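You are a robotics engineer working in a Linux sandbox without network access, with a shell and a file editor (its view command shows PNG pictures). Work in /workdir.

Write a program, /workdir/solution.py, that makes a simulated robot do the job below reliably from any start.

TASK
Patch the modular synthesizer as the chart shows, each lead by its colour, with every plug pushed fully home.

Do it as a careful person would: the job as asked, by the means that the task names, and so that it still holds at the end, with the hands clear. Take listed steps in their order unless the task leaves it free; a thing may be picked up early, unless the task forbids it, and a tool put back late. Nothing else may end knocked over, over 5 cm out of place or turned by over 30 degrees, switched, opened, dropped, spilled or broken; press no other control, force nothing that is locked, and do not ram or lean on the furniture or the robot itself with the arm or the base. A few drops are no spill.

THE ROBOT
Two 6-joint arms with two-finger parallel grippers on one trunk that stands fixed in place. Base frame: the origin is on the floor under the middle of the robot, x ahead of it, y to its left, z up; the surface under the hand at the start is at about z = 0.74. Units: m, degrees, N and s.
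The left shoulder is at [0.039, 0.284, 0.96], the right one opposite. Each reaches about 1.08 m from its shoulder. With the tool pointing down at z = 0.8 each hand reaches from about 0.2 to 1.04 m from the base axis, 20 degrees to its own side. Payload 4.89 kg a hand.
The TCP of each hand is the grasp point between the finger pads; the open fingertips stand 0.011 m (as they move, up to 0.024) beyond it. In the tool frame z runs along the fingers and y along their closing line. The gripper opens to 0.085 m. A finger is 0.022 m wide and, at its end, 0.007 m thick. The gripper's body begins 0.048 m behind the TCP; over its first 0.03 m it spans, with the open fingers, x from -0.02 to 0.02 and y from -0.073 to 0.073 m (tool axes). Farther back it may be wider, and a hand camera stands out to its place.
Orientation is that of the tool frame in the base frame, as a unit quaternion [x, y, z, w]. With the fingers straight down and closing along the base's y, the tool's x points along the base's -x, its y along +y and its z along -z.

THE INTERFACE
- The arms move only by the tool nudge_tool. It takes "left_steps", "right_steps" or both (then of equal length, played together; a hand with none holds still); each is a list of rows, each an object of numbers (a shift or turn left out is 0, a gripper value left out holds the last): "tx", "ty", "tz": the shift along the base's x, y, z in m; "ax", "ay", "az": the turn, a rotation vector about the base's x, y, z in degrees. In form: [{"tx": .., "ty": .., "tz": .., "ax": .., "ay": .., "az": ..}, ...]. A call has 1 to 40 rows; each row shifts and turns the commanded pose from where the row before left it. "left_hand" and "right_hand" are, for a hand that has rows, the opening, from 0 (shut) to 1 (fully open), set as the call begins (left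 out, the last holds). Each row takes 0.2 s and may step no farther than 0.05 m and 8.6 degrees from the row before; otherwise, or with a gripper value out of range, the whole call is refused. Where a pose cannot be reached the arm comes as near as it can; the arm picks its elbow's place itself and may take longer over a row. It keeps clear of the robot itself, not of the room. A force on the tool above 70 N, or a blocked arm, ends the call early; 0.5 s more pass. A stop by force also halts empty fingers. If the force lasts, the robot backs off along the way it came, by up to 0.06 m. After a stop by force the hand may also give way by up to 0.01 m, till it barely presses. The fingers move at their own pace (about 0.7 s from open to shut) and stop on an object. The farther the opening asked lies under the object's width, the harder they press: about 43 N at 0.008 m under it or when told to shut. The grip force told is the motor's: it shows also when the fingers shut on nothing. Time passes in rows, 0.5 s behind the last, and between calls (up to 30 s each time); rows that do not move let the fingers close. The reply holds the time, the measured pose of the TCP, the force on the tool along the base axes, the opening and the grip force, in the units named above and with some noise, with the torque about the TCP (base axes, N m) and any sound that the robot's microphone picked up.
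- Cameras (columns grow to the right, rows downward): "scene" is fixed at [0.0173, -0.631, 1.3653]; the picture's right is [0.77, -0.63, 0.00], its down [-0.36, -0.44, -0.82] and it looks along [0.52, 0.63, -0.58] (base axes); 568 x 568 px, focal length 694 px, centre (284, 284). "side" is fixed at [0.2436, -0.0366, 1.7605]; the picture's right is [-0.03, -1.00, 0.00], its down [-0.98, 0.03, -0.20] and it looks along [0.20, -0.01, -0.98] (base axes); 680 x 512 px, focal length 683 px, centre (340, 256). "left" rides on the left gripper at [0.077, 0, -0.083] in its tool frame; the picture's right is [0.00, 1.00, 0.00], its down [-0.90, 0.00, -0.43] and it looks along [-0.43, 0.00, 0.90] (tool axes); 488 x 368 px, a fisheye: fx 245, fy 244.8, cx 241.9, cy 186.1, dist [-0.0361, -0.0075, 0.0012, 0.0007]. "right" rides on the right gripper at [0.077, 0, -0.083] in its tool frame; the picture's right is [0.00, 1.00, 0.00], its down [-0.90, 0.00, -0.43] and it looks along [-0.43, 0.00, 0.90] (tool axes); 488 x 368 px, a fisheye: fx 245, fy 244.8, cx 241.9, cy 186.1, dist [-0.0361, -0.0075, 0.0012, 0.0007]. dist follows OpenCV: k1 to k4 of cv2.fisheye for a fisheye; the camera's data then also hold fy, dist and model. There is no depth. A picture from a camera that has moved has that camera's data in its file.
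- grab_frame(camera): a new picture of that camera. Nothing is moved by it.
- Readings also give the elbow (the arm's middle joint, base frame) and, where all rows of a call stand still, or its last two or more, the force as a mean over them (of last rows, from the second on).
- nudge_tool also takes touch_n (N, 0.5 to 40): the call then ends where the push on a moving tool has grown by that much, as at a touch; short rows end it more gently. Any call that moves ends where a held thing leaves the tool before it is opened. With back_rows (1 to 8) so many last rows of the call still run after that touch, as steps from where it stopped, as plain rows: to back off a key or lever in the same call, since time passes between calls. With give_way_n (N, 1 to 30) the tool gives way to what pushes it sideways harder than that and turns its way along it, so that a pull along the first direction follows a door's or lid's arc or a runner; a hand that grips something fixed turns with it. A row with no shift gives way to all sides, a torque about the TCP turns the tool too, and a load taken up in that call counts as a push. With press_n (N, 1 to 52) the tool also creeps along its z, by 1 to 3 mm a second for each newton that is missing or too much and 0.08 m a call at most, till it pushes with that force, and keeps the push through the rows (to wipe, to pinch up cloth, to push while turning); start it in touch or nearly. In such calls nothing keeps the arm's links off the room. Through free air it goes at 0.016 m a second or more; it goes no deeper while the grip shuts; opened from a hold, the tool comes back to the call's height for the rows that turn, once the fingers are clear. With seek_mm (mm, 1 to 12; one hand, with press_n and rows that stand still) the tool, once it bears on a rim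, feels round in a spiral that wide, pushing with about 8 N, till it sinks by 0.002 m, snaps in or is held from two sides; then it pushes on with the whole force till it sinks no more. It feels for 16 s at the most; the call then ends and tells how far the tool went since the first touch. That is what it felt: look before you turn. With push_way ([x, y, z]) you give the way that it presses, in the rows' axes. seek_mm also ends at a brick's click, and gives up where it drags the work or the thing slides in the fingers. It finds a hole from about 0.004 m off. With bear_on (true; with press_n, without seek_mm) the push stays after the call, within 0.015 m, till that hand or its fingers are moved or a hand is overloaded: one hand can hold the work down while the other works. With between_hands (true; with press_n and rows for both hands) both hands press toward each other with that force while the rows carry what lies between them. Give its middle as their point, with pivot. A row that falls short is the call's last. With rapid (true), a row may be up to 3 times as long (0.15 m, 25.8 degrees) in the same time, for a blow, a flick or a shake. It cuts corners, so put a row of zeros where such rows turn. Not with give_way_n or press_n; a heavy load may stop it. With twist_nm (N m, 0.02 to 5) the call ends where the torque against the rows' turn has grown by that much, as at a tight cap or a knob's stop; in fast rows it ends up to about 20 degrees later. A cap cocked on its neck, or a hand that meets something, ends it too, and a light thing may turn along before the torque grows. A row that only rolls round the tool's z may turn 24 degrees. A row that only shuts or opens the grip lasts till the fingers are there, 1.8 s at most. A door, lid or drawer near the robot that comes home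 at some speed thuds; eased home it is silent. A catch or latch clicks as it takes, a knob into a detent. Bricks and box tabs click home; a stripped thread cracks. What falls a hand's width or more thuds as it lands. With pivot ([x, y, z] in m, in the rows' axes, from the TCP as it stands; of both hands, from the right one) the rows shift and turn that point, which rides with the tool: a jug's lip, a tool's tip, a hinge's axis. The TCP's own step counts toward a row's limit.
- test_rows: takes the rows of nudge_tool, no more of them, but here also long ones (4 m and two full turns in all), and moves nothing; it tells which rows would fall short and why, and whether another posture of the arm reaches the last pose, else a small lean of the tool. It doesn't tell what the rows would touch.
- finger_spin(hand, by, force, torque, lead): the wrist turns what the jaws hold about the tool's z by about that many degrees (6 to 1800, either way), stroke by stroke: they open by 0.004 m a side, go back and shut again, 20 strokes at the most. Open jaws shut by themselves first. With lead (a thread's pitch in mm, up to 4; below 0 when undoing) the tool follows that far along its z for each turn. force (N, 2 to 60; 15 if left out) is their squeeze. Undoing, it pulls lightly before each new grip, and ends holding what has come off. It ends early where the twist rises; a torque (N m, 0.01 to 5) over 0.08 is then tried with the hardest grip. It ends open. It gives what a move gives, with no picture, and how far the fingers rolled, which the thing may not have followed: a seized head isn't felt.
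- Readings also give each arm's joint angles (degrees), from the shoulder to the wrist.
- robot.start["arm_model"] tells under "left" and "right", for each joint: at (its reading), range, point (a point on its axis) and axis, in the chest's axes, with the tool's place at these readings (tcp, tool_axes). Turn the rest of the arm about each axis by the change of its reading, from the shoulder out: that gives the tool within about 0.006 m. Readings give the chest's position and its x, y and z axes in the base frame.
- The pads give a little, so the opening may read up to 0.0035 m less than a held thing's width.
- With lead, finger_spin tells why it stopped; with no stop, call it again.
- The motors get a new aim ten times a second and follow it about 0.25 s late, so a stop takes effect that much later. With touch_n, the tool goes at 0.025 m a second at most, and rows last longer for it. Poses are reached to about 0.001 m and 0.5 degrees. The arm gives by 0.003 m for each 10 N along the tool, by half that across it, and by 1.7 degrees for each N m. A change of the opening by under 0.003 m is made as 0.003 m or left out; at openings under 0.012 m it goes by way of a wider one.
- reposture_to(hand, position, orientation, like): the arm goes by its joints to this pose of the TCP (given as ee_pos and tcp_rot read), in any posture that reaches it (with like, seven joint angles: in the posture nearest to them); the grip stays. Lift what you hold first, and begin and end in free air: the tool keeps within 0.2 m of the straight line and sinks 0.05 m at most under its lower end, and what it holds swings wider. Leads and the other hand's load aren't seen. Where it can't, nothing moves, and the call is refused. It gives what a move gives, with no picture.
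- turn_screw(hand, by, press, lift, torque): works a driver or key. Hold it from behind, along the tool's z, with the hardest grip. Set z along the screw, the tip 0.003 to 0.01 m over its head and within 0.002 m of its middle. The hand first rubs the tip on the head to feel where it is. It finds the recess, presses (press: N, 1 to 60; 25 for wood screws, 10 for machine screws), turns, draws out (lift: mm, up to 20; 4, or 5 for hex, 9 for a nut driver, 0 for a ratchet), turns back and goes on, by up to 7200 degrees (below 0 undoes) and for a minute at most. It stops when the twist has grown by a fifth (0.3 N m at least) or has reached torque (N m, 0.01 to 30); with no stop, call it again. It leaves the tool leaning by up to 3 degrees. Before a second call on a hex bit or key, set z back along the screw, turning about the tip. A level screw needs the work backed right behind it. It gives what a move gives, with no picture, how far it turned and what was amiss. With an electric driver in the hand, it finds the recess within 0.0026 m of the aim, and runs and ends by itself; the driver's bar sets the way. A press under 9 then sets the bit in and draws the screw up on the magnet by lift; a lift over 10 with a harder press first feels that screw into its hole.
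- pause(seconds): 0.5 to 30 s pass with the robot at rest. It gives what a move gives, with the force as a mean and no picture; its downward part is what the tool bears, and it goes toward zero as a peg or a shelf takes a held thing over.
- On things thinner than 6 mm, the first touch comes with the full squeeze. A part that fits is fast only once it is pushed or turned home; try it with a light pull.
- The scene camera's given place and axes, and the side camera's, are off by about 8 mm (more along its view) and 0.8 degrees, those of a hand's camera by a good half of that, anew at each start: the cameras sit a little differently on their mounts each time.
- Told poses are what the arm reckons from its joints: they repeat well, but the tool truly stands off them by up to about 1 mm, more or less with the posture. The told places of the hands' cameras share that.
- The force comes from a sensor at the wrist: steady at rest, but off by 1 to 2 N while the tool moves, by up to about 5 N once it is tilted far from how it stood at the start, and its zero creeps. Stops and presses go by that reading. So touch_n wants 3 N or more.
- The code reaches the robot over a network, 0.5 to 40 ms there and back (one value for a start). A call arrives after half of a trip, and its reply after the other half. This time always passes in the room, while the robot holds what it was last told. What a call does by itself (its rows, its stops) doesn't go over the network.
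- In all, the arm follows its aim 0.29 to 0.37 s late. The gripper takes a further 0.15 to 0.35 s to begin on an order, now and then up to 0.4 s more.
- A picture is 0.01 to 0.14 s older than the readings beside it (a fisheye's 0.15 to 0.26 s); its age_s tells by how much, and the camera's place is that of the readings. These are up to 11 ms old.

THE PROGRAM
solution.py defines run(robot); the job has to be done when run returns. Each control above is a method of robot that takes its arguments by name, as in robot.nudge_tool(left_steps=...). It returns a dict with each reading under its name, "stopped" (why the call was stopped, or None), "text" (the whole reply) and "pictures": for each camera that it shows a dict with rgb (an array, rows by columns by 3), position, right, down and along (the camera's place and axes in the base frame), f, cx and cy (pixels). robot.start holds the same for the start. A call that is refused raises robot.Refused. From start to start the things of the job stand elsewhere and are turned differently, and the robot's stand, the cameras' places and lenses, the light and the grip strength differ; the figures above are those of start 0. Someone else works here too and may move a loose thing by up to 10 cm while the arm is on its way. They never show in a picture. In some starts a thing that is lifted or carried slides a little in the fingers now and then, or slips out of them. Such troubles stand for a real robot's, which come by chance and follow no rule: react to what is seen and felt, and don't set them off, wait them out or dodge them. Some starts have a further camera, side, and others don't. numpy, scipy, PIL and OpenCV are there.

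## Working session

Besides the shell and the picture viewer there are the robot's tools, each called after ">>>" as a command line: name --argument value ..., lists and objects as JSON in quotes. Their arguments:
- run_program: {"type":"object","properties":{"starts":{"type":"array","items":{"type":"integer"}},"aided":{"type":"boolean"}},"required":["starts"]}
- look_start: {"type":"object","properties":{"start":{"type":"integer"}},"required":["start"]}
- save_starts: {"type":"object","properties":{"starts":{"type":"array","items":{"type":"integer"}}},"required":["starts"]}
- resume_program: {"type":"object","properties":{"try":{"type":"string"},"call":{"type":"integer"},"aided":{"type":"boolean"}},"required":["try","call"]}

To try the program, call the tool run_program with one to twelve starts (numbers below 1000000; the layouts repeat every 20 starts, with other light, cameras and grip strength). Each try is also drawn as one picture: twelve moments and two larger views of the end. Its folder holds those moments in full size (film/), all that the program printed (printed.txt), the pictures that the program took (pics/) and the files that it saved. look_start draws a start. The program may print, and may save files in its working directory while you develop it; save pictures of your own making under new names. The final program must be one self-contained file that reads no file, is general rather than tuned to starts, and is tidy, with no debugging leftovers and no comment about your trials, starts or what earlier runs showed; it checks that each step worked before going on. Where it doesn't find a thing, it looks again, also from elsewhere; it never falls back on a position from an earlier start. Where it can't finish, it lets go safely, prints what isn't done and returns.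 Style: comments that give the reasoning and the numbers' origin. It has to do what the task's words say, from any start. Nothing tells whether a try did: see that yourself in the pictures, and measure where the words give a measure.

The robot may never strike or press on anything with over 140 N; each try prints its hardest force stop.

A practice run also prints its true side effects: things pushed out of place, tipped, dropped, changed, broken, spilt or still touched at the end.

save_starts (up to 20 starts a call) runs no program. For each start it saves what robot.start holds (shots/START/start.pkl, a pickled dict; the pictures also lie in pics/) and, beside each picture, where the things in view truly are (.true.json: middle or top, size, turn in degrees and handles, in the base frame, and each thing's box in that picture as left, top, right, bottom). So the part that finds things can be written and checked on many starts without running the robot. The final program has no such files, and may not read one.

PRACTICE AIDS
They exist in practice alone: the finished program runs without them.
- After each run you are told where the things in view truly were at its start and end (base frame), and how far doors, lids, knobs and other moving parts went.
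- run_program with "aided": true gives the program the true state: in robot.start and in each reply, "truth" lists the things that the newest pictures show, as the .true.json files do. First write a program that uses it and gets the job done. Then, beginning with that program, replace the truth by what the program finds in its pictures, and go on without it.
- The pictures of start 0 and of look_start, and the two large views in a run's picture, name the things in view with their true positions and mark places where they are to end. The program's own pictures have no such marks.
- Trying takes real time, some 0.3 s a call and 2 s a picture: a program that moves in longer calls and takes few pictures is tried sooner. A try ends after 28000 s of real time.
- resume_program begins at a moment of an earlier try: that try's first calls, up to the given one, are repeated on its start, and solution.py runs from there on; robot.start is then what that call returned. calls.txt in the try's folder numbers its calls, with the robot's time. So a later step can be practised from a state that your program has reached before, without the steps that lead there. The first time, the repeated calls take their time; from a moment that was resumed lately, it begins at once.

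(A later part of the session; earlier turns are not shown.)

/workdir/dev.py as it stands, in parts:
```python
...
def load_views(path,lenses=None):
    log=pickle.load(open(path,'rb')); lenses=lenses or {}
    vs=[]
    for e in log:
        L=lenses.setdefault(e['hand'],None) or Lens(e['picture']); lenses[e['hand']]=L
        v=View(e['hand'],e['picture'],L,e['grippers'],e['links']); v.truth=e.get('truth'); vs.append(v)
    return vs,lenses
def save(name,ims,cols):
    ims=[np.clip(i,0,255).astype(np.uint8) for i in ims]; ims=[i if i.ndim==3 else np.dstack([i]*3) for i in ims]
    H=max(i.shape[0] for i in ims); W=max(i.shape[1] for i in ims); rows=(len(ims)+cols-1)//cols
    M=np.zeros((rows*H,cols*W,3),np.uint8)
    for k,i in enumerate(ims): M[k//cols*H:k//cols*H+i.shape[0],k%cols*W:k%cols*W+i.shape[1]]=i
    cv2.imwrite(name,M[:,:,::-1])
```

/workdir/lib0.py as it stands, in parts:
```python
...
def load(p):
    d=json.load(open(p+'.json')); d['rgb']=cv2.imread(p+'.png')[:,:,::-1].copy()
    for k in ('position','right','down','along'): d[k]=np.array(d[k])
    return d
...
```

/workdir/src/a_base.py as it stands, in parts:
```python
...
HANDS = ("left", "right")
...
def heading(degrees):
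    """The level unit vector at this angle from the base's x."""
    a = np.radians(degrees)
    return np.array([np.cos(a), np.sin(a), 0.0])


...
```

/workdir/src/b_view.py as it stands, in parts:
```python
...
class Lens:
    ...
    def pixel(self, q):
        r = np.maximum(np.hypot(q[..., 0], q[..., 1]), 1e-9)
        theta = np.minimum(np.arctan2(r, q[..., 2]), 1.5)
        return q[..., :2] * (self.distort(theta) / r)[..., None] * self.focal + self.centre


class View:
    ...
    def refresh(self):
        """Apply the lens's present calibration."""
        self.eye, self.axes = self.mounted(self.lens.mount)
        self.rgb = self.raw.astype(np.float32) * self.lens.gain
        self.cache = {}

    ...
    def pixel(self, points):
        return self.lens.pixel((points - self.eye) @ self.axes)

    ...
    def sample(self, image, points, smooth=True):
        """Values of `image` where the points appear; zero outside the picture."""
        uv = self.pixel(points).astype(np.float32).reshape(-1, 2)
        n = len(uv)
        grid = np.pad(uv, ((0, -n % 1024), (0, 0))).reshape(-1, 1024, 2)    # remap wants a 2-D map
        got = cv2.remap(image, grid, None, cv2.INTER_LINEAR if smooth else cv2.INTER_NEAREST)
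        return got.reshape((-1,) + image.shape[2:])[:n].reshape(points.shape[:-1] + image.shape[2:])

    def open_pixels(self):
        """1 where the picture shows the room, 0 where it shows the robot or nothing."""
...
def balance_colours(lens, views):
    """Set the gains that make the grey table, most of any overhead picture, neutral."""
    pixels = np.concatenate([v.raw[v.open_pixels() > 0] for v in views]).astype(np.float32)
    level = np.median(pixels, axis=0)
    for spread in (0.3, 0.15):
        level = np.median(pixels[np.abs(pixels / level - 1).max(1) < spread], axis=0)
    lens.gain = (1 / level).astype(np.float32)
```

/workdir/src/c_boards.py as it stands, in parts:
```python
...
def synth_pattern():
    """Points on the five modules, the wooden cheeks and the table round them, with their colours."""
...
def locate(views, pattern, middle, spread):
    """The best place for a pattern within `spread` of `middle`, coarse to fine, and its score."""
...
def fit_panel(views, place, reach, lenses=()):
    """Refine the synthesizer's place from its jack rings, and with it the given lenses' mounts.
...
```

```bash
cd /workdir; cat src/b_view.py; cat src/c_boards.py; cat src/dev_hands.py; cat dev.py; cat e7.py; cat mont.py
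```

```text
# -------------------------------------------------------------------- cameras

class Lens:
    """What belongs to one hand's camera: its fisheye model, mounting error and colour cast."""

    def __init__(self, picture):
        self.focal = np.array([picture["f"], picture.get("fy", picture["f"])])
        self.centre = np.array([picture["cx"], picture["cy"]])
        self.k = np.array(picture.get("dist", np.zeros(4)))
        self.mount = np.zeros(6)        # rotation vector and shift, in the camera's axes
        self.gain = np.ones(3, np.float32)
        rows, cols = picture["rgb"].shape[:2]
        m = (np.stack(np.meshgrid(np.arange(cols), np.arange(rows)), -1) - self.centre) / self.focal
        radius = np.maximum(np.linalg.norm(m, axis=-1), 1e-9)
        table = np.linspace(0, 1.5, 1500)
        theta = np.interp(radius, self.distort(table), table)
        self.rays = np.dstack([m * (np.sin(theta) / radius)[..., None], np.cos(theta)])
        self.lit = radius < 1.02        # the fisheye's image circle; the corners are black

    def distort(self, theta):
        t = theta * theta
        return theta * (1 + t * (self.k[0] + t * (self.k[1] + t * (self.k[2] + t * self.k[3]))))

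    def pixel(self, q):
        r = np.maximum(np.hypot(q[..., 0], q[..., 1]), 1e-9)
        theta = np.minimum(np.arctan2(r, q[..., 2]), 1.5)
        return q[..., :2] * (self.distort(theta) / r)[..., None] * self.focal + self.centre


class View:
    """One picture of a hand's camera, with the shape of the robot when it was taken."""

    def __init__(self, hand, picture, lens, grippers, links):
        self.hand, self.lens, self.raw = hand, lens, picture["rgb"]
        self.grippers, self.links = grippers, links     # {hand: (p, R, width)}, other arm's spheres
        u, _, vt = np.linalg.svd(np.array([picture[k] for k in ("right", "down", "along")]).T)
        self.told = (np.array(picture["position"]), u @ vt)
        self.refresh()

    def refresh(self):
        """Apply the lens's present calibration."""
        self.eye, self.axes = self.mounted(self.lens.mount)
        self.rgb = self.raw.astype(np.float32) * self.lens.gain
        self.cache = {}

    def mounted(self, error):
        eye, axes = self.told
        return eye + axes @ error[3:], axes @ turn(error[:3])

    def pixel(self, points):
        return self.lens.pixel((points - self.eye) @ self.axes)

    def rays(self, window=np.s_[:, :]):
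        return self.lens.rays[window] @ self.axes.T

    def sample(self, image, points, smooth=True):
        """Values of `image` where the points appear; zero outside the picture."""
        uv = self.pixel(points).astype(np.float32).reshape(-1, 2)
        n = len(uv)
        grid = np.pad(uv, ((0, -n % 1024), (0, 0))).reshape(-1, 1024, 2)    # remap wants a 2-D map
        got = cv2.remap(image, grid, None, cv2.INTER_LINEAR if smooth else cv2.INTER_NEAREST)
        return got.reshape((-1,) + image.shape[2:])[:n].reshape(points.shape[:-1] + image.shape[2:])

    def open_pixels(self):
        """1 where the picture shows the room, 0 where it shows the robot or nothing."""
        if "open" not in self.cache:
            rays = self.rays(np.s_[::2, ::2]).astype(np.float32)
            hidden = ~self.lens.lit[::2, ::2]
            spheres = [self.links]
            for hand, (p, R, width) in self.grippers.items():
                body = placed(gripper_spheres(width), p, R)
                spheres.append(body[np.linalg.norm(body[:, :3] - self.eye, axis=1) > body[:, 3] + 0.008])
                for lo, hi in finger_boxes(width):
                    hidden |= box_depth((self.eye - p) @ R, rays @ R, lo - 0.003, hi + 0.003) < np.inf
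            spheres = np.concatenate(spheres)
            offsets = spheres[:, :3] - self.eye
            sines = np.minimum((spheres[:, 3] + 0.005) / np.linalg.norm(offsets, axis=1), 1)
            hidden |= (rays @ unit(offsets).T.astype(np.float32) > np.sqrt(1 - sines ** 2)).any(-1)
            size = self.raw.shape[1::-1]
            self.cache["open"] = cv2.resize((~hidden).astype(np.float32), size, interpolation=cv2.INTER_NEAREST)
        return self.cache["open"]


def box_depth(origin, rays, lo, hi):
    """Distance along each ray to an axis-aligned box; infinite where it misses."""
    with np.errstate(divide="ignore", invalid="ignore"):
        a, b = (lo - origin) / rays, (hi - origin) / rays
    enter, leave = np.minimum(a, b).max(-1), np.maximum(a, b).min(-1)
    return np.where((enter <= leave) & (leave > 0), enter, np.inf)


def balance_colours(lens, views):
    """Set the gains that make the grey table, most of any overhead picture, neutral."""
    pixels = np.concatenate([v.raw[v.open_pixels() > 0] for v in views]).astype(np.float32)
    level = np.median(pixels, axis=0)
    for spread in (0.3, 0.15):
        level = np.median(pixels[np.abs(pixels / level - 1).max(1) < spread], axis=0)
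    lens.gain = (1 / level).astype(np.float32)


# ------------------------------------------------------- synthesizer and chart
# Both stand on the table, so each has a place (x, y, yaw). Their own frames have x to
# the back, y to the left and z up from the table. Sizes and colours were measured in
# rectified pictures; colours are relative to the table's grey.

MODULE_COLOURS = [(1.5, 1.5, 1.55), (0.45, 0.45, 0.45), (1.65, 1.6, 1.4), (0.65, 0.8, 1.0), (1.5, 1.5, 1.55)]
JACKS = [(module, row) for row in ("rear", "front") for module in range(5)]

MODULE_PITCH = 0.056
JACK_ROWS = {"rear": -0.0045, "front": -0.0445}
PANEL_HEIGHT, JACK_HEIGHT, KNOB_HEIGHT = 0.050, 0.052, 0.064
SYNTH_HALF = np.array([0.067, 0.150])

CHART_LEAN = np.radians(28)
CHART_PITCH = 0.0775
CHART_ROWS = {"rear": 0.163, "front": 0.107}
CHART_HALF_WIDTH, CHART_LENGTH = 0.21, 0.30


def to_base(place, local):
    """Points of a thing's own frame in the base frame; `place` may be a stack."""
    x, y, yaw = (np.asarray(place)[..., i, None] for i in range(3))
    c, s = np.cos(np.radians(yaw)), np.sin(np.radians(yaw))
    a, b, z = np.asarray(local, x.dtype).reshape(-1, 3).T
    points = np.stack(np.broadcast_arrays(x + c * a - s * b, y + s * a + c * b, TABLE_Z + z), -1)
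    return points.reshape(np.shape(place)[:-1] + np.shape(local))


def to_own(place, points):
    return (points - [place[0], place[1], TABLE_Z]) @ turn(UP * np.radians(place[2]))


def on_panel(jack):
    return np.array([JACK_ROWS[jack[1]], (2 - jack[0]) * MODULE_PITCH, JACK_HEIGHT])


def on_chart(left, up):
    return [up * np.sin(CHART_LEAN), left, up * np.cos(CHART_LEAN)]


def synth_pattern():
    """Points on the five modules, the wooden cheeks and the table round them, with their colours."""
    spots = []
    for back in (-0.052, -0.030, 0.008, 0.052):
        for module, colour in enumerate(MODULE_COLOURS):
            spots += [([back, (2 - module) * MODULE_PITCH + side, PANEL_HEIGHT], colour) for side in (-0.018, 0.018)]
        spots += [([back, side, PANEL_HEIGHT], (1.0, 0.66, 0.45)) for side in (-0.145, 0.145)]
    for back in (-0.085, 0.085):
        spots += [([back, (2 - module) * MODULE_PITCH, PANEL_HEIGHT], (0.8, 0.8, 0.8)) for module in range(5)]
    return tuple(np.array(column) for column in zip(*spots))


def chart_pattern():
    """Points on the chart's drawing of the modules and on its white margin, with their colours."""
    spots = []
    for module, colour in enumerate(MODULE_COLOURS):
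        middle = (2 - module) * CHART_PITCH
        for up in (0.087, 0.130, 0.190, 0.232):
            spots += [(on_chart(middle + side, up), colour) for side in (-0.031, 0.031)]
        for side in (-0.018, 0.018):
            spots.append((on_chart(middle + side, 0.213), (0.45, 0.45, 0.45)))      # a drawn knob
            spots += [(on_chart(middle + side, up), (1.6, 1.6, 1.6)) for up in (0.012, 0.072)]
    return tuple(np.array(column) for column in zip(*spots))


def tones(rgb):
    """Brightness and warmth, in a form in which a change of light only adds a constant."""
    log = np.log(rgb + 0.1)
    return np.stack([log.mean(-1), 1.5 * (log[..., 0] - log[..., 2])], -1).astype(np.float32)


def likeness(views, pattern, places):
    """Correlation of the pattern with the pictures at each place, weighted by what is in view."""
    local, expected = pattern[0], tones(pattern[1])
    points = to_base(places.astype(np.float32), local)
    total, weight = 0.0, 0.3        # a glimpse of a corner must not score like a full view
    for view in views:
        if "tones" not in view.cache:
            view.cache["tones"] = np.dstack([tones(cv2.GaussianBlur(view.rgb, (0, 0), 1.0)), view.open_pixels()])
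        seen = view.sample(view.cache["tones"], points)
        w = (seen[..., 2:] > 0.99).astype(np.float32)
        n = np.maximum(w.sum(1, keepdims=True), 1)
        a, b = (w * (t - (w * t).sum(1, keepdims=True) / n) for t in (seen[..., :2], expected))
        share = (n[:, 0, 0] / len(local)) ** 2
        total = total + share * (a * b).sum((1, 2)) / np.sqrt((a * a).sum((1, 2)) * (b * b).sum((1, 2)) + 1e-3)
        weight = weight + share
    return total / weight


def locate(views, pattern, middle, spread):
    """The best place for a pattern within `spread` of `middle`, coarse to fine, and its score."""
    def grid(centre, half, step):
        axes = [c + s * np.arange(-round(h / s), round(h / s) + 1) for c, h, s in zip(centre, half, step)]
        return np.stack(np.meshgrid(*axes), -1).reshape(-1, 3)

    def ranked(places):
        scores = np.concatenate([likeness(views, pattern, places[k:k + 5000]) for k in range(0, len(places), 5000)])
        order = np.argsort(-scores)
        return places[order], scores[order]

    step = np.array([0.015, 0.015, 8.0])
    places, scores = ranked(grid(middle, spread, step))
    for keep in (12, 2):
        places, scores = ranked(np.concatenate([grid(p, step, step / 3) for p in places[:keep]]))
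        step = step / 3
    return places[0], float(scores[0])


RING_PIXEL = 0.00035


def ring_filters(radius=0.007, count=8):
    """An orthonormal set of zero-mean round patterns, and the disc that they cover."""
    n = int(radius / RING_PIXEL) + 1
    r = np.hypot(*np.mgrid[-n:n + 1, -n:n + 1]) * RING_PIXEL / radius
    window = np.sqrt(ramp(r, 1.0, 0.85))
    waves = np.linalg.qr(np.stack([(window * np.cos(np.pi * k * r)).ravel() for k in range(count)], 1))[0]
    return [(window * wave.reshape(r.shape)).astype(np.float32) for wave in waves.T], (window ** 2).astype(np.float32)


def find_rings(view, place, reach):
    """Pixels of the jacks' centres, sought within `reach` of where `place` puts them.

    A jack's metal ring is lighter or darker than its module and may flash in the light, so
    what is sought is only roundness: the share of the contrast that round patterns explain.
    """
    filters, disc = ring_filters()
    rim, n = len(disc) // 2, int(reach / RING_PIXEL)
    offsets = np.stack(np.mgrid[-n - rim:n + rim + 1, -n - rim:n + rim + 1], -1) * RING_PIXEL
    offsets = np.pad(offsets, ((0, 0), (0, 0), (0, 1)))
    grey, maps = view.rgb.mean(-1), {}
    for jack in JACKS:
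        points = to_base(place, on_panel(jack) + offsets)
        if view.sample(view.open_pixels(), points[n:-n:4, n:-n:4]).min() < 0.5:
            continue
        patch = view.sample(grey, points)
        patch -= patch.mean()
        parts = [cv2.matchTemplate(patch, f, cv2.TM_CCORR) ** 2 for f in filters]
        contrast = cv2.matchTemplate(patch * patch, disc, cv2.TM_CCORR) - parts[0]
        maps[jack] = sum(parts[1:]) / (contrast + 0.001 * disc.sum())
    if not maps:
        return {}
    # All jacks are off by about the same shift; that keeps a printed "O" from passing for one.
    near = int(0.003 / RING_PIXEL)
    common = sum(ndimage.gaussian_filter(ndimage.maximum_filter(m, near), near / 2) for m in maps.values())
    i0, j0 = np.unravel_index(common.argmax(), common.shape)
    around = np.hypot(*(np.indices(common.shape) - np.array([i0, j0])[:, None, None])) < 1.5 * near
    found = {}
    for jack, m in maps.items():
        i, j = np.unravel_index((m * around).argmax(), m.shape)
        if m[i, j] > 0.5 and 0 < i < 2 * n and 0 < j < 2 * n and m[i, j] == m[i - 1:i + 2, j - 1:j + 2].max():
            shift = [k - n + (a - c) / (2 * (a - 2 * b + c) - 1e-9)
                     for k, (a, b, c) in ((i, m[i - 1:i + 2, j]), (j, m[i, j - 1:j + 2]))]
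            found[jack] = view.pixel(to_base(place, on_panel(jack) + np.append(shift, 0) * RING_PIXEL))
    return found


def fit_panel(views, place, reach, lenses=()):
    """Refine the synthesizer's place from its jack rings, and with it the given lenses' mounts.

    Returns the place and how many ring sightings agree with it.
    """
    sightings = [(view, rings) for view in views for rings in [find_rings(view, place, reach)] if len(rings) > 1]
    if not sightings:
        return place, 0
    local = [np.array([on_panel(jack) for jack in rings]) for _, rings in sightings]
    pixels = [np.array(list(rings.values())) for _, rings in sightings]
    # Unknowns are in units of their expected size: the mounts are off by about 0.5 degrees and
    # 5 mm, and the arm's reckoning by about half a millimetre in each single picture.
    place_unit, mount_unit = np.array([0.01, 0.01, 3.0]), np.repeat([0.008, 0.005], 3)
    arm_unit = np.repeat([0.0008, 0.0004], 3)

    def unpack(x):
        blocks = x[3:].reshape(-1, 6)
        return place + x[:3] * place_unit, blocks[:len(lenses)] * mount_unit, blocks[len(lenses):] * arm_unit

    def misses(x):
        where, mounts, wobbles = unpack(x)
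        out = []
        for (view, _), points, uv, wobble in zip(sightings, local, pixels, wobbles):
            mount = mounts[lenses.index(view.lens)] if view.lens in lenses else view.lens.mount
            eye, axes = view.mounted(mount + wobble)
            out.append(view.lens.pixel((to_base(where, points) - eye) @ axes) - uv)
        return np.concatenate(out)

    def residuals(x):
        e = misses(x) / 0.2     # a ring's centre is found to about 0.2 pixels
        return np.concatenate([(e / (1 + (e * e).sum(1, keepdims=True) / 9) ** 0.25).ravel(), x])

    x = optimize.least_squares(residuals, np.zeros(3 + 6 * (len(lenses) + len(sightings))), max_nfev=25).x
    where, mounts, _ = unpack(x)
    agree = int((np.linalg.norm(misses(x), axis=1) < 1.0).sum())
    for lens, mount in zip(lenses, mounts):
        lens.mount = mount
    return where, agree


class Hands:
    def __init__(self, robot):
        self.robot, self.reading = robot, robot.start
        chest = np.array(robot.start["chest position"])
        self.arms = {h: Arm(robot.start["arm_model"][h], chest) for h in HANDS}
        self.lenses = {h: Lens(robot.start["pictures"][h]) for h in HANDS}
        self.log = []
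    def pose(self, hand):
        return (np.array(self.reading[hand + "_ee_pos"]), Rotation.from_quat(self.reading[hand + "_tcp_rot"]).as_matrix())
    def width(self, hand):
        return float(np.clip(self.reading[hand + "_width"], 0, FULL_OPEN))
    def look(self, hand):
        r = self.robot.grab_frame(camera=hand)
        p, R = self.pose(OTHER[hand])
        links = self.arms[OTHER[hand]].solve(p[None], R[None])[1][0]
        gr = {h: self.pose(h) + (self.width(h),) for h in HANDS}
        self.log.append(dict(hand=hand, picture=r["pictures"][hand], grippers=gr, links=links, truth=r.get("truth")))
        return View(hand, r["pictures"][hand], self.lenses[hand], gr, links)
    def move(self, hand, *goals):
        p0, R0 = self.pose(hand)
        points, axes = poses_along((p0, R0), goals, 0.04, 8)
        q = self.arms[hand].solve(points, axes)[0]
        points, axes = np.vstack([p0, points]), np.concatenate([R0[None], axes])
        turns = Rotation.from_matrix(axes[1:] @ np.swapaxes(axes[:-1], 1, 2)).as_rotvec(degrees=True)
        rows = [dict(zip(("tx", "ty", "tz", "ax", "ay", "az"), map(float, r))) for r in np.hstack([np.diff(points, axis=0), turns])] + [{"tx": 0.0}] * 2
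        for k in range(0, len(rows), 40):
            self.reading = self.robot.nudge_tool(**{hand + "_steps": rows[k:k + 40]})
        if self.reading["stopped"]: print(self.reading["stopped"])
        e = np.delete(self.reading[hand + "_joint angles"], 2) - q[-1]
        if np.abs(e).max() > 1: print(hand, "joint error", e.round(1), q[-1].round())
import pickle, glob, time, os, json
SRC=sorted(f for f in glob.glob('/workdir/src/*.py') if not os.path.basename(f).startswith(('dev','z_')))
exec(compile(''.join(open(f).read() for f in SRC),'src','exec'))
np.set_printoptions(precision=4,suppress=True,linewidth=160)
def load_views(path,lenses=None):
    log=pickle.load(open(path,'rb')); lenses=lenses or {}
    vs=[]
    for e in log:
        L=lenses.setdefault(e['hand'],None) or Lens(e['picture']); lenses[e['hand']]=L
        v=View(e['hand'],e['picture'],L,e['grippers'],e['links']); v.truth=e.get('truth'); vs.append(v)
    return vs,lenses
def save(name,ims,cols):
    ims=[np.clip(i,0,255).astype(np.uint8) for i in ims]; ims=[i if i.ndim==3 else np.dstack([i]*3) for i in ims]
    H=max(i.shape[0] for i in ims); W=max(i.shape[1] for i in ims); rows=(len(ims)+cols-1)//cols
    M=np.zeros((rows*H,cols*W,3),np.uint8)
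    for k,i in enumerate(ims): M[k//cols*H:k//cols*H+i.shape[0],k%cols*W:k%cols*W+i.shape[1]]=i
    cv2.imwrite(name,M[:,:,::-1])
import pickle
def viewpoint(target,yaw,lean,distance):
    R=aim(yaw,lean); d=np.array([-np.sin(np.radians(13)),0,np.cos(np.radians(13))])
    return target-R@(distance*d+[0.077,0,-0.083]),R
def run(robot):
    H=Hands(robot); vs=[]
    for h in HANDS: H.move(h,(np.array([0.48,0.28*SIDE[h],1.05]),aim(0,-20)))
    vs+=[H.look(h) for h in HANDS]
    for h in HANDS: H.move(h,(np.array([0.45,0.17*SIDE[h],1.10]),aim(0,20)))
    vs+=[H.look(h) for h in HANDS]
    for h in HANDS: balance_colours(H.lenses[h],[v for v in vs if v.hand==h])
    for v in vs: v.refresh()
    p,sc=locate(vs,synth_pattern(),(0.55,0,0),(0.25,0.36,48))
    T=to_base(p,[-0.025,0,JACK_HEIGHT])
    for h in HANDS:
        s=SIDE[h]
        H.move(OTHER[h],(np.array([0.40,-0.42*s,1.10]),aim(0,0)))
        for yaw,lean,d in ((0,-25,0.23),(60,-10,0.22),(0,15,0.24),(-35,40,0.22),(-85,25,0.24),(-85,-20,0.24)):
            H.move(h,viewpoint(T,p[2]+s*yaw,lean,d)); H.look(h)
        for t,yaw,lean in (((0.40,0.22*s),-20*s,-5),((0.42,0.30*s),0,-35),((0.42,0.30*s),-80*s,15)):
            H.move(h,(H.pose(h)[0]*[1,1,0]+[0,0,1.0],H.pose(h)[1]),viewpoint(np.array(t+(0.745,)),yaw,lean,0.34)); H.look(h)
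        H.move(h,(np.array([0.40,0.42*s,1.10]),aim(0,0)))
    pickle.dump(H.log,open('views.pkl','wb'))
import sys, cv2, numpy as np, os
# usage: mont.py out cols scale files...
out, cols, sc = sys.argv[1], int(sys.argv[2]), float(sys.argv[3])
ims=[]
for f in sys.argv[4:]:
    i=cv2.imread(f); i=cv2.resize(i,None,fx=sc,fy=sc,interpolation=cv2.INTER_CUBIC if sc>1 else cv2.INTER_AREA)
    cv2.putText(i,os.path.basename(f)[:-4],(4,16),0,0.5,(0,255,255),1); ims.append(i)
H=max(i.shape[0] for i in ims); W=max(i.shape[1] for i in ims)
rows=(len(ims)+cols-1)//cols
M=np.zeros((rows*H,cols*W,3),np.uint8)
for k,i in enumerate(ims): M[k//cols*H:k//cols*H+i.shape[0],k%cols*W:k%cols*W+i.shape[1]]=i
cv2.imwrite(out,M)
```

```bash
cd /workdir; ls runs | tail -20; cat > t1.py <<'EOF'
exec(open('dev.py').read())
import sys
def prep(s):
    vs,lenses=load_views(f'runs/009_start{s}/views.pkl')
    for h in HANDS: balance_colours(lenses[h],[v for v in vs[:4] if v.hand==h])
    for v in vs: v.refresh()
    return vs,lenses
if __name__=='__main__':
    vs,lenses=prep(int(sys.argv[1]))
    save('v/a.png',[cv2.resize(v.rgb*120,None,fx=0.75,fy=0.75,interpolation=cv2.INTER_AREA) for v in vs[:20]],4)
    print([ (t['name']) for t in vs[0].truth] if isinstance(vs[0].truth,list) else vs[0].truth)
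EOF
python3 t1.py 2
```

```text
002_start0
003_start0
004_start0
005_start0
006_start0
007_start0
008_start0
008_start15
009_start0
009_start1
009_start10
009_start11
009_start15
009_start2
009_start5
009_start6
009_start7
009_start9
['yellow lead', 'yellow plug', 'yellow plug', 'green lead', 'green plug', 'green plug', 'red lead', 'red plug', 'red plug', 'blue lead', 'blue plug', 'blue plug', 'orange lead', 'orange plug', 'orange plug', 'cleaner bottle']
```

View /workdir/v/a.png

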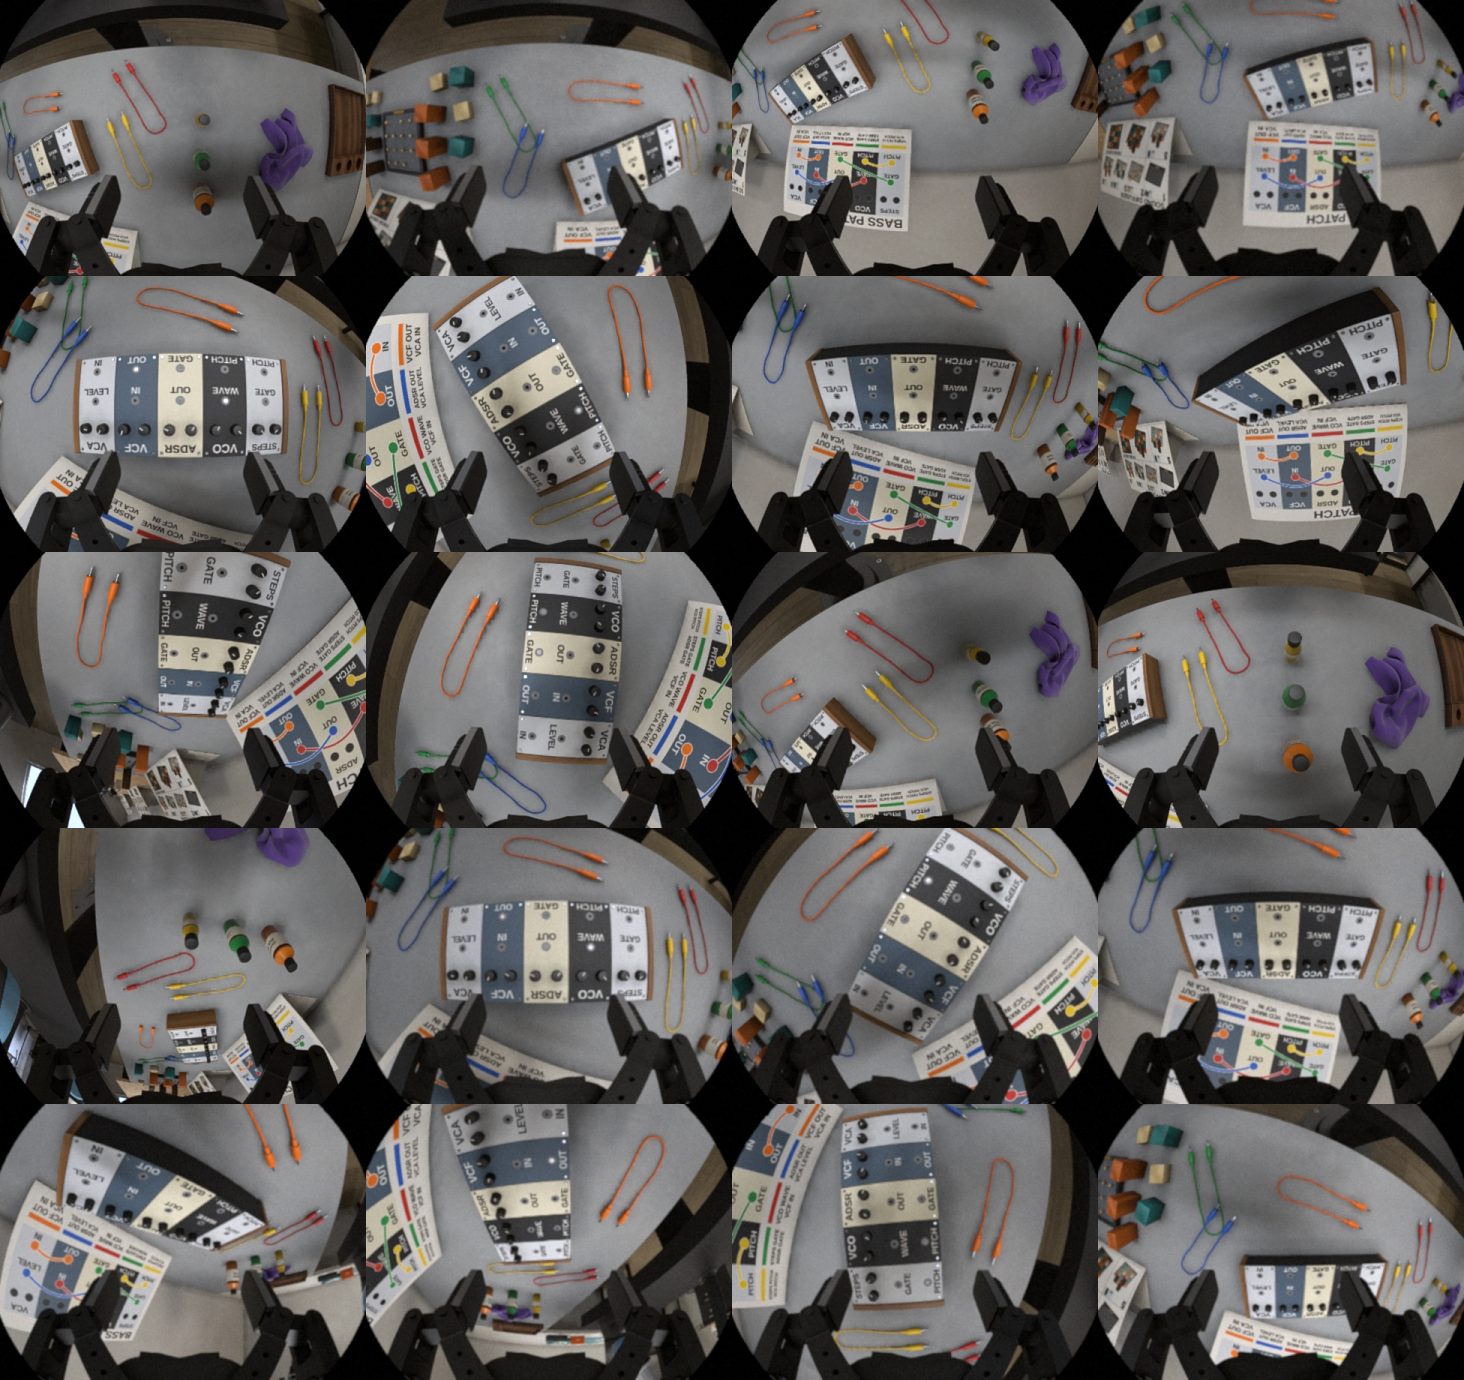

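```bash
cd /workdir; cat > t2.py <<'EOF'
exec(open('t1.py').read().split("if __name__")[0])
def truth_all(s):
    out={}
    for f in glob.glob(f'shots/{s}/pics/*.true.json')+glob.glob(f'shots/{s}/*.true.json'):
        d=json.load(open(f))
        d=d if isinstance(d,list) else d.get('things',d)
        for t in d: out.setdefault(t['name'],t)
    return out
if __name__=='__main__':
  for s in (0,1,2,5,6,7,9,10,11,15):
    vs,lenses=prep(s)
    t0=time.time()
    p,sc=locate(vs[:4],synth_pattern(),(0.55,0,0),(0.25,0.36,48))
    T=truth_all(s)
    names=[n for n in T if 'synth' in n]
    res=[]
    for h,sl in (('left',slice(4,10)),('right',slice(13,19))):
        q=p
        for reach in (0.022,0.006,0.004):
            q,n=fit_panel(vs[sl],q,reach,[lenses[h]])
            for v in vs: v.refresh()
        res.append(q); print(s,h,q,n,np.round(np.r_[np.degrees(lenses[h].mount[:3]),lenses[h].mount[3:]*1000],2))
    print('   ',p,[ (n,T[n].get('middle',T[n].get('top')),T[n].get('turn_deg',T[n].get('yaw'))) for n in names],round(time.time()-t0,1))
    pickle.dump(({h:lenses[h].mount for h in HANDS},res),open(f'runs/009_start{s}/cal.pkl','wb'))
  print(vs[0].truth[:3])
EOF
python3 t2.py
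```

```text
0 left [ 0.5031 -0.0255 12.5984] 59 [-0.06  0.05  0.39  2.21 -3.76 14.03]
0 right [ 0.5029 -0.0253 12.594 ] 59 [-0.24 -0.03  0.13 -5.63 -2.33 -3.32]
    [ 0.5    -0.0283 13.3333] [] 4.0
1 left [0.477  0.0785 7.1559] 59 [-0.47 -0.49  0.51  2.41 -0.13 -0.42]
1 right [0.4769 0.0785 6.9832] 60 [ 0.14  0.34  0.45 10.43  0.14  3.59]
    [0.475  0.0733 7.1111] [] 4.0
2 left [ 0.5377 -0.0885 20.3172] 60 [-0.24 -0.3  -0.15  0.39 -2.25  2.19]
2 right [ 0.5377 -0.0885 20.295 ] 60 [-0.52 -0.13 -0.07  1.18  3.52 -1.79]
    [ 0.53   -0.09   20.4444] [] 3.8
5 left [ 0.4558  0.03   -3.8805] 59 [ 0.12  0.38  0.21  0.13  2.96 -0.97]
5 right [ 0.4561  0.0293 -3.9116] 59 [-0.32 -0.21 -0.05  0.96  4.76 -2.53]
    [ 0.46    0.0267 -3.5556] [] 3.9
6 left [ 0.5535  0.0552 -0.9182] 60 [ 0.1  -0.18 -0.25 -2.09 -1.04  2.21]
6 right [ 0.5537  0.0559 -0.6983] 60 [-0.26  0.48  0.19  2.49  1.46 -2.64]
    [0.5483 0.0533 0.    ] [] 4.0
7 left [ 0.5877 -0.0352  5.2371] 60 [-0.71  0.66 -0.13 -0.31 -6.34  3.11]
7 right [ 0.5884 -0.0352  5.2126] 60 [-0.23 -0.3   0.21 -4.    3.18  4.98]
    [ 0.5783 -0.0367  5.3333] [] 4.1
9 left [ 0.5835  0.0718 -4.753 ] 59 [ 0.06  0.18 -0.11  0.99 -1.93 -5.02]
9 right [ 0.5841  0.071  -4.9032] 60 [-0.53  0.25  0.23  5.49 -4.19 -1.84]
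    [ 0.585   0.0667 -5.3333] [] 4.0
10 left [ 0.5347 -0.1066 -2.281 ] 60 [-0.21  0.13  0.46 -3.53  2.1   2.8 ]
10 right [ 0.5343 -0.1056 -1.9668] 60 [-0.26  0.31  0.13  0.21 -3.18 -0.47]
    [ 0.5317 -0.1067 -1.7778] [] 4.1
11 left [0.583  0.1175 2.4777] 60 [-0.59 -0.35 -0.09 -0.9   3.22 -3.62]
11 right [0.5836 0.1174 2.4622] 60 [ 0.07 -0.03  0.19 -0.02  2.05 -1.88]
    [0.5767 0.12   2.6667] [] 4.0
15 left [ 0.647   0.1337 -0.1575] 59 [ 0.   -0.05  0.1   2.38  2.05 -3.  ]
15 right [ 0.6483  0.133  -0.2182] 59 [ -0.15   0.08  -0.3   -0.46   1.66 -11.27]
    [ 0.645   0.1283 -0.8889] [] 4.1
[{'name': 'yellow lead', 'centre': [0.662, 0.37, 0.743], 'corners': [[0.583, 0.372, 0.746], [0.592, 0.333, 0.746], [0.723, 0.371, 0.742], [0.716, 0.401, 0.742]], 'top_z': 0.746}, {'name': 'yellow plug', 'centre': [0.56, 0.367, 0.746], 'size': [0.012, 0.012, 0.049], 'yaw': -77.0, 'tilt': 90, 'foot_top_z': [0.74, 0.752]}, {'name': 'yellow plug', 'centre': [0.569, 0.328, 0.746], 'size': [0.012, 0.012, 0.049], 'yaw': -77.0, 'tilt': 90, 'foot_top_z': [0.74, 0.752]}]
```

```bash
cd /workdir; cat > t3.py <<'EOF'
exec(open('t2.py').read().split("if __name__=='__main__'")[0])
import collections
c=collections.Counter()
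for s in range(20):
    T=truth_all(s); c.update(T.keys())
print(c)
print(glob.glob('shots/0/*')+glob.glob('shots/0/pics/*'))
EOF
python3 t3.py; ls runs/009_start0; head -c 1500 runs/009_start0/calls.txt; ls runs/009_start0/film | head -20
```

```text
Counter({'yellow lead': 20, 'yellow plug': 20, 'green lead': 20, 'green plug': 20, 'red lead': 20, 'red plug': 20, 'blue lead': 20, 'blue plug': 20, 'orange lead': 20, 'orange plug': 20, 'polish bottle': 8, 'cleaner bottle': 5, 'patch chart': 3, 'teal block': 2, 'orange block': 1, 'modular synthesizer': 1})
['shots/0/start.pkl', 'shots/0/pics', 'shots/0/pics/000_scene.png', 'shots/0/pics/000_left.json', 'shots/0/pics/000_left.png', 'shots/0/pics/000_side.true.json', 'shots/0/pics/000_scene.json', 'shots/0/pics/000_scene.true.json', 'shots/0/pics/000_right.true.json', 'shots/0/pics/000_right.png', 'shots/0/pics/000_left.true.json', 'shots/0/pics/000_side.json', 'shots/0/pics/000_right.json', 'shots/0/pics/000_side.png']
cal.pkl
calls.txt
film
film.png
pics
printed.txt
solution.py
views.pkl
1 1.8 s nudge_tool
2 3.4 s nudge_tool
3 3.4 s grab_frame
4 3.5 s grab_frame
5 5.5 s nudge_tool
6 7.6 s nudge_tool
7 7.6 s grab_frame
8 7.6 s grab_frame
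9 11.4 s nudge_tool
10 14.1 s nudge_tool
11 14.1 s grab_frame
12 16.8 s nudge_tool
13 16.8 s grab_frame
14 19.7 s nudge_tool
15 19.7 s grab_frame
16 22.0 s nudge_tool
17 22.0 s grab_frame
18 24.4 s nudge_tool
19 24.5 s grab_frame
20 26.8 s nudge_tool
21 26.8 s grab_frame
22 30.0 s nudge_tool
23 30.1 s grab_frame
24 32.3 s nudge_tool
25 32.4 s grab_frame
26 36.2 s nudge_tool
27 36.2 s grab_frame
28 39.5 s nudge_tool
29 40.8 s nudge_tool
30 44.2 s nudge_tool
31 44.3 s grab_frame
32 46.9 s nudge_tool
33 47.0 s grab_frame
34 49.8 s nudge_tool
35 49.8 s grab_frame
36 52.1 s nudge_tool
37 52.1 s grab_frame
38 54.6 s nudge_tool
39 54.6 s grab_frame
40 56.9 s nudge_tool
41 56.9 s grab_frame
42 60.4 s nudge_tool
43 60.4 s grab_frame
44 62.7 s nudge_tool
45 62.7 s grab_frame
46 66.6 s nudge_tool
47 66.6 s grab_frame
48 69.9 s nudge_tool
00_0s.png
01_6s.png
02_11s.png
03_17s.png
04_22s.png
05_30s.png
06_44s.png
07_50s.png
08_57s.png
09_63s.png
10_70s.png
11_70s.png
```

```bash
cd /workdir; cat > t4.py <<'EOF'
exec(open('t1.py').read().split("if __name__")[0])
def calibrated(s):
    vs,lenses=prep(s)
    m,res=pickle.load(open(f'runs/009_start{s}/cal.pkl','rb'))
    for h in HANDS: lenses[h].mount=m[h]
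    for v in vs: v.refresh()
    return vs,lenses,res[0]
def true_plugs(v):
    out=[]
    for t in v.truth:
        if t['name'].endswith('plug'): out.append((t['name'].split()[0],np.array(t['centre']),heading(t['yaw']+90),t))
    return out
if __name__=='__main__':
  stats={}
  ims=[]
  for s in (0,1,2,5,6,7,9,10,11,15):
    vs,lenses,p=calibrated(s)
    tp=true_plugs(vs[0])
    for v in vs:
        for c,P,d,t in tp:
            if np.linalg.norm(P-v.eye)>0.45: continue
            pts=P+np.linspace(-0.005,0.01,4)[:,None]*d
            if v.sample(v.open_pixels(),pts).min()<1: continue
            rgb=v.sample(v.rgb,pts).mean(0)
            stats.setdefault(c,[]).append(rgb)
    for v in (vs[4],vs[13]):
      for c,P,d,t in tp:
        if c=='orange':
            uv=v.pixel(P); 
            im=cv2.getRectSubPix(v.rgb,(64,64),tuple(map(float,uv))); im=cv2.resize(im*120,None,fx=4,fy=4,interpolation=cv2.INTER_CUBIC)
            for k in (-0.0245,-0.0105,0.0145,0.0245):
                q=(v.pixel(P+k*d)-uv+32)*4; cv2.circle(im,tuple(int(x) for x in q),2,(0,255,255),-1)
            ims.append(im); break
  for c,a in stats.items():
    a=np.array(a); hsv=cv2.cvtColor(a[None].astype(np.float32),cv2.COLOR_RGB2HSV)[0]; hsv[:,0]=(hsv[:,0]+30)%360-30
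    print(c,len(a),np.median(a,0),'h',np.percentile(hsv[:,0],[3,10,50,90,97]),'s',np.percentile(hsv[:,1],[3,10,50,90]),'v',np.percentile(hsv[:,2],[3,50,97]))
  save('v/a.png',ims,5)
EOF
python3 t4.py
```

```text
yellow 220 [1.4944 1.2419 0.3569] h [44.51   45.6188 46.5648 47.6695 49.0787] s [0.6412 0.7106 0.7605 0.8031] v [1.0397 1.4944 1.9129]
red 165 [1.2207 0.4577 0.4152] h [ 0.9794  1.3741  1.8714  2.9182 12.8454] s [0.5991 0.6126 0.6493 0.705 ] v [0.8915 1.2207 1.5363]
green 159 [0.4709 0.983  0.5831] h [131.2336 131.7471 133.1749 134.1982 134.5771] s [0.4707 0.4861 0.5208 0.5644] v [0.7228 0.983  1.2637]
blue 221 [0.4675 0.7082 1.2534] h [211.075  221.4719 222.7    223.4513 223.895 ] s [0.2612 0.5994 0.6357 0.6825] v [0.9295 1.2534 1.6507]
orange 262 [1.6089 0.8379 0.3815] h [20.9425 21.2903 22.1933 23.448  24.1862] s [0.651  0.6973 0.7654 0.8034] v [1.2898 1.6089 1.9641]
```

View /workdir/v/a.png

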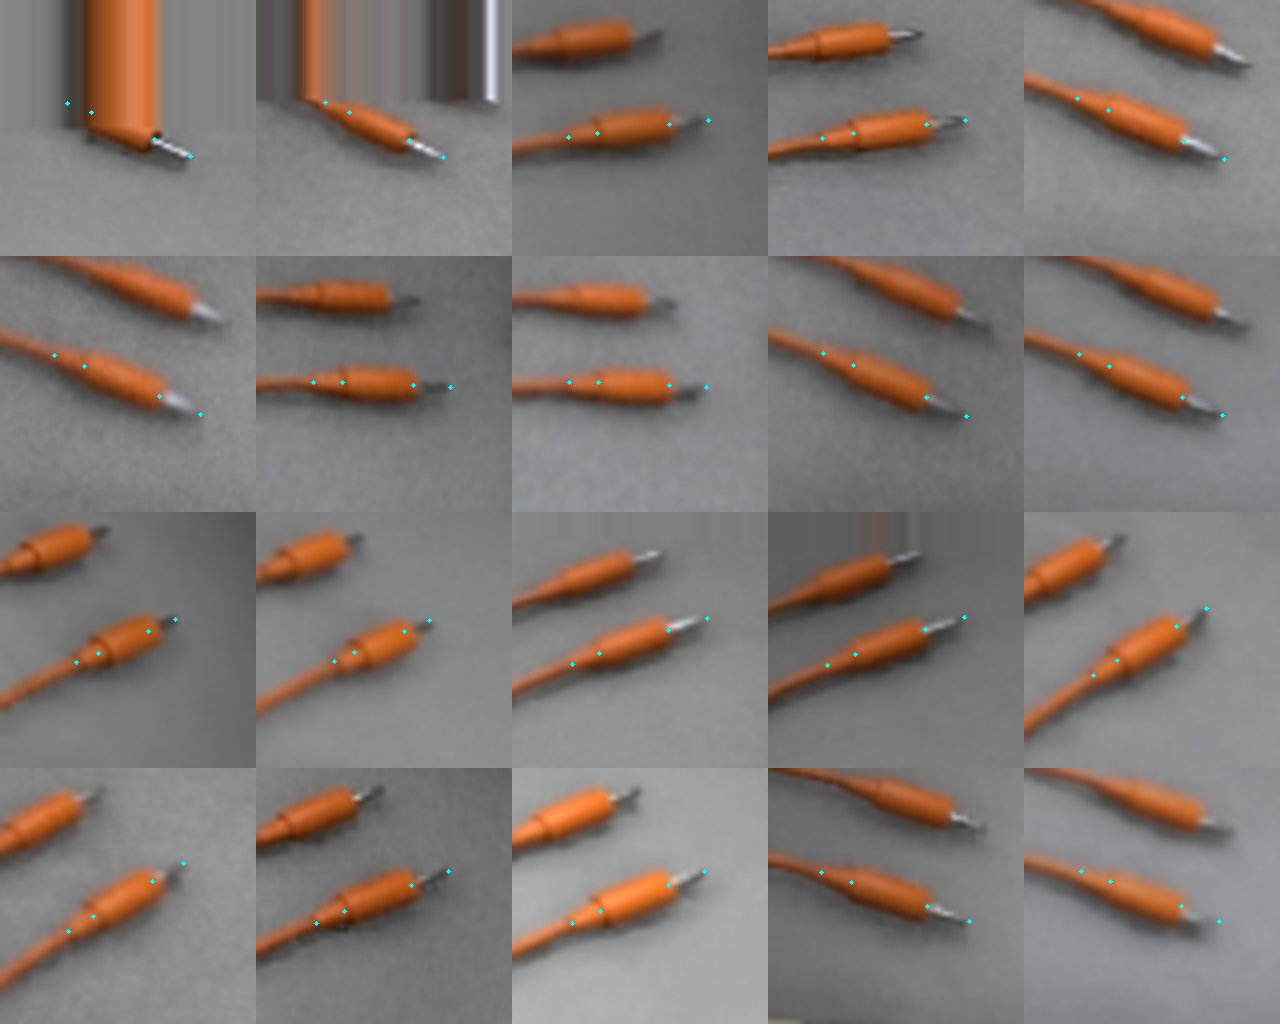

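```bash
cd /workdir; cat runs/006_start0/printed.txt | head -70 | cut -c1-170; ls runs/005_start0/pics | head -40; python3 - <<'EOF'
import pickle
s=pickle.load(open('shots/0/start.pkl','rb'))
print(s['arm_model']['left']['range'], s['arm_model']['right']['range']); print(list(s.keys()))
EOF
```

```text
 left [0.3796, 0.0997, 1.12] F [1.3, -2.01, -0.98] M [0.06, 0.11, 0.04] w 0.012 42.9 stop None t 20.9 q [19.8, -28.1, 0.0, 134.9, 150.3, 75.9, -14.4] {}
20.9 [([0.395, 0.087, 1.104], -130.0, 0), ([0.426, 0.019, 0.872], 10.0, 6)]
22.0 [([0.395, 0.087, 1.104], -130.0, 0), ([0.423, 0.035, 0.867], 11.0, 4)]
23.1 [([0.395, 0.087, 1.104], -130.0, 0), ([0.421, 0.042, 0.864], 12.0, 4)]
24.1 [([0.395, 0.087, 1.104], -130.0, 0), ([0.419, 0.047, 0.862], 12.0, 4)]
25.2 [([0.395, 0.087, 1.104], -130.0, 0), ([0.419, 0.048, 0.862], 12.0, 4)]
26.2 [([0.395, 0.087, 1.104], -130.0, 0), ([0.419, 0.048, 0.862], 12.0, 4)]
 right [0.3597, -0.1405, 1.0002] F [0.3, 0.83, -0.58] M [0.12, -0.03, 0.01] w 0.0427 0.0 stop None t 30.3 q [4.3, -29.5, 0.0, 152.9, 158.4, 59.7, -35.9] {}
[([0.395, 0.087, 1.104], -130.0, 0), ([0.419, 0.048, 0.862], 12.0, 4)]
 left [0.3801, 0.0993, 1.1795] F [-0.54, 0.13, -0.08] M [0.04, -0.02, -0.01] w 0.012 43.4 stop None t 32.9 q [28.0, -7.8, 0.0, 91.9, 84.3, 90.2, -11.9] {}
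32.9 [([0.383, 0.098, 1.154], -130.0, 45), ([0.414, 0.055, 0.884], 22.0, 3)]
34.0 [([0.382, 0.098, 1.155], -130.0, 45), ([0.414, 0.056, 0.884], 22.0, 3)]
35.0 [([0.382, 0.098, 1.155], -130.0, 45), ([0.414, 0.056, 0.884], 22.0, 3)]
 left [0.4005, 0.1005, 1.0994] F [-0.02, 0.01, -0.31] M [-0.01, -0.07, 0.0] w 0.012 42.6 stop None t 38.4 q [26.3, -5.7, 0.0, 101.7, 95.8, 89.7, 26.2] {}
 right [0.4, -0.0793, 1.1302] F [-0.93, -0.52, -0.74] M [0.28, -0.02, -0.09] w 0.0852 0.1 stop None t 40.9 q [-2.2, -18.9, 0.0, 127.1, 103.9, 25.0, -94.8] {}
 left [0.4006, 0.1004, 1.099] F [0.18, -0.04, 0.03] M [0.0, -0.02, 0.0] w 0.012 42.6 stop None t 44.6 q [26.5, -5.6, 0.0, 101.7, 95.9, 90.0, -63.2] {}
 left [0.4003, 0.1, 1.0994] F [-0.26, -0.09, -0.16] M [0.02, -0.07, 0.0] w 0.012 42.4 stop None t 50.9 q [26.5, -5.5, 0.0, 101.5, 95.6, 89.9, 116.2] {}
054_left.json
054_left.png
056_left.json
056_left.png
058_left.json
058_left.png
061_left.json
061_left.png
063_left.json
063_left.png
065_left.json
065_left.png
067_left.json
067_left.png
070_left.json
070_left.png
072_left.json
072_left.png
074_left.json
074_left.png
076_left.json
076_left.png
079_left.json
079_left.png
081_left.json
081_left.png
083_left.json
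083_left.png
085_left.json
085_left.png
088_left.json
088_left.png
090_left.json
090_left.png
092_left.json
092_left.png
094_left.json
094_left.png
097_left.json
097_left.png
[[-170.0, 170.0], [-95.0, 112.0], [0.0, 0.0], [2.0, 164.0], [-66.0, 273.0], [-170.0, 170.0], [-175.0, 175.0]] [[-170.0, 170.0], [-95.0, 112.0], [0.0, 0.0], [2.0, 164.0], [-66.0, 273.0], [-170.0, 170.0], [-175.0, 175.0]]
['stopped', 'text', 't', 'left_ee_pos', 'left_tcp_rot', 'left_contact_force', 'left_moment', 'left_width', 'left_finger_force', 'left_joint angles', 'left_elbow', 'right_ee_pos', 'right_tcp_rot', 'right_contact_force', 'right_moment', 'right_width', 'right_finger_force', 'right_joint angles', 'right_elbow', 'chest position', 'chest axes', 'pictures', 'arm_model']
```

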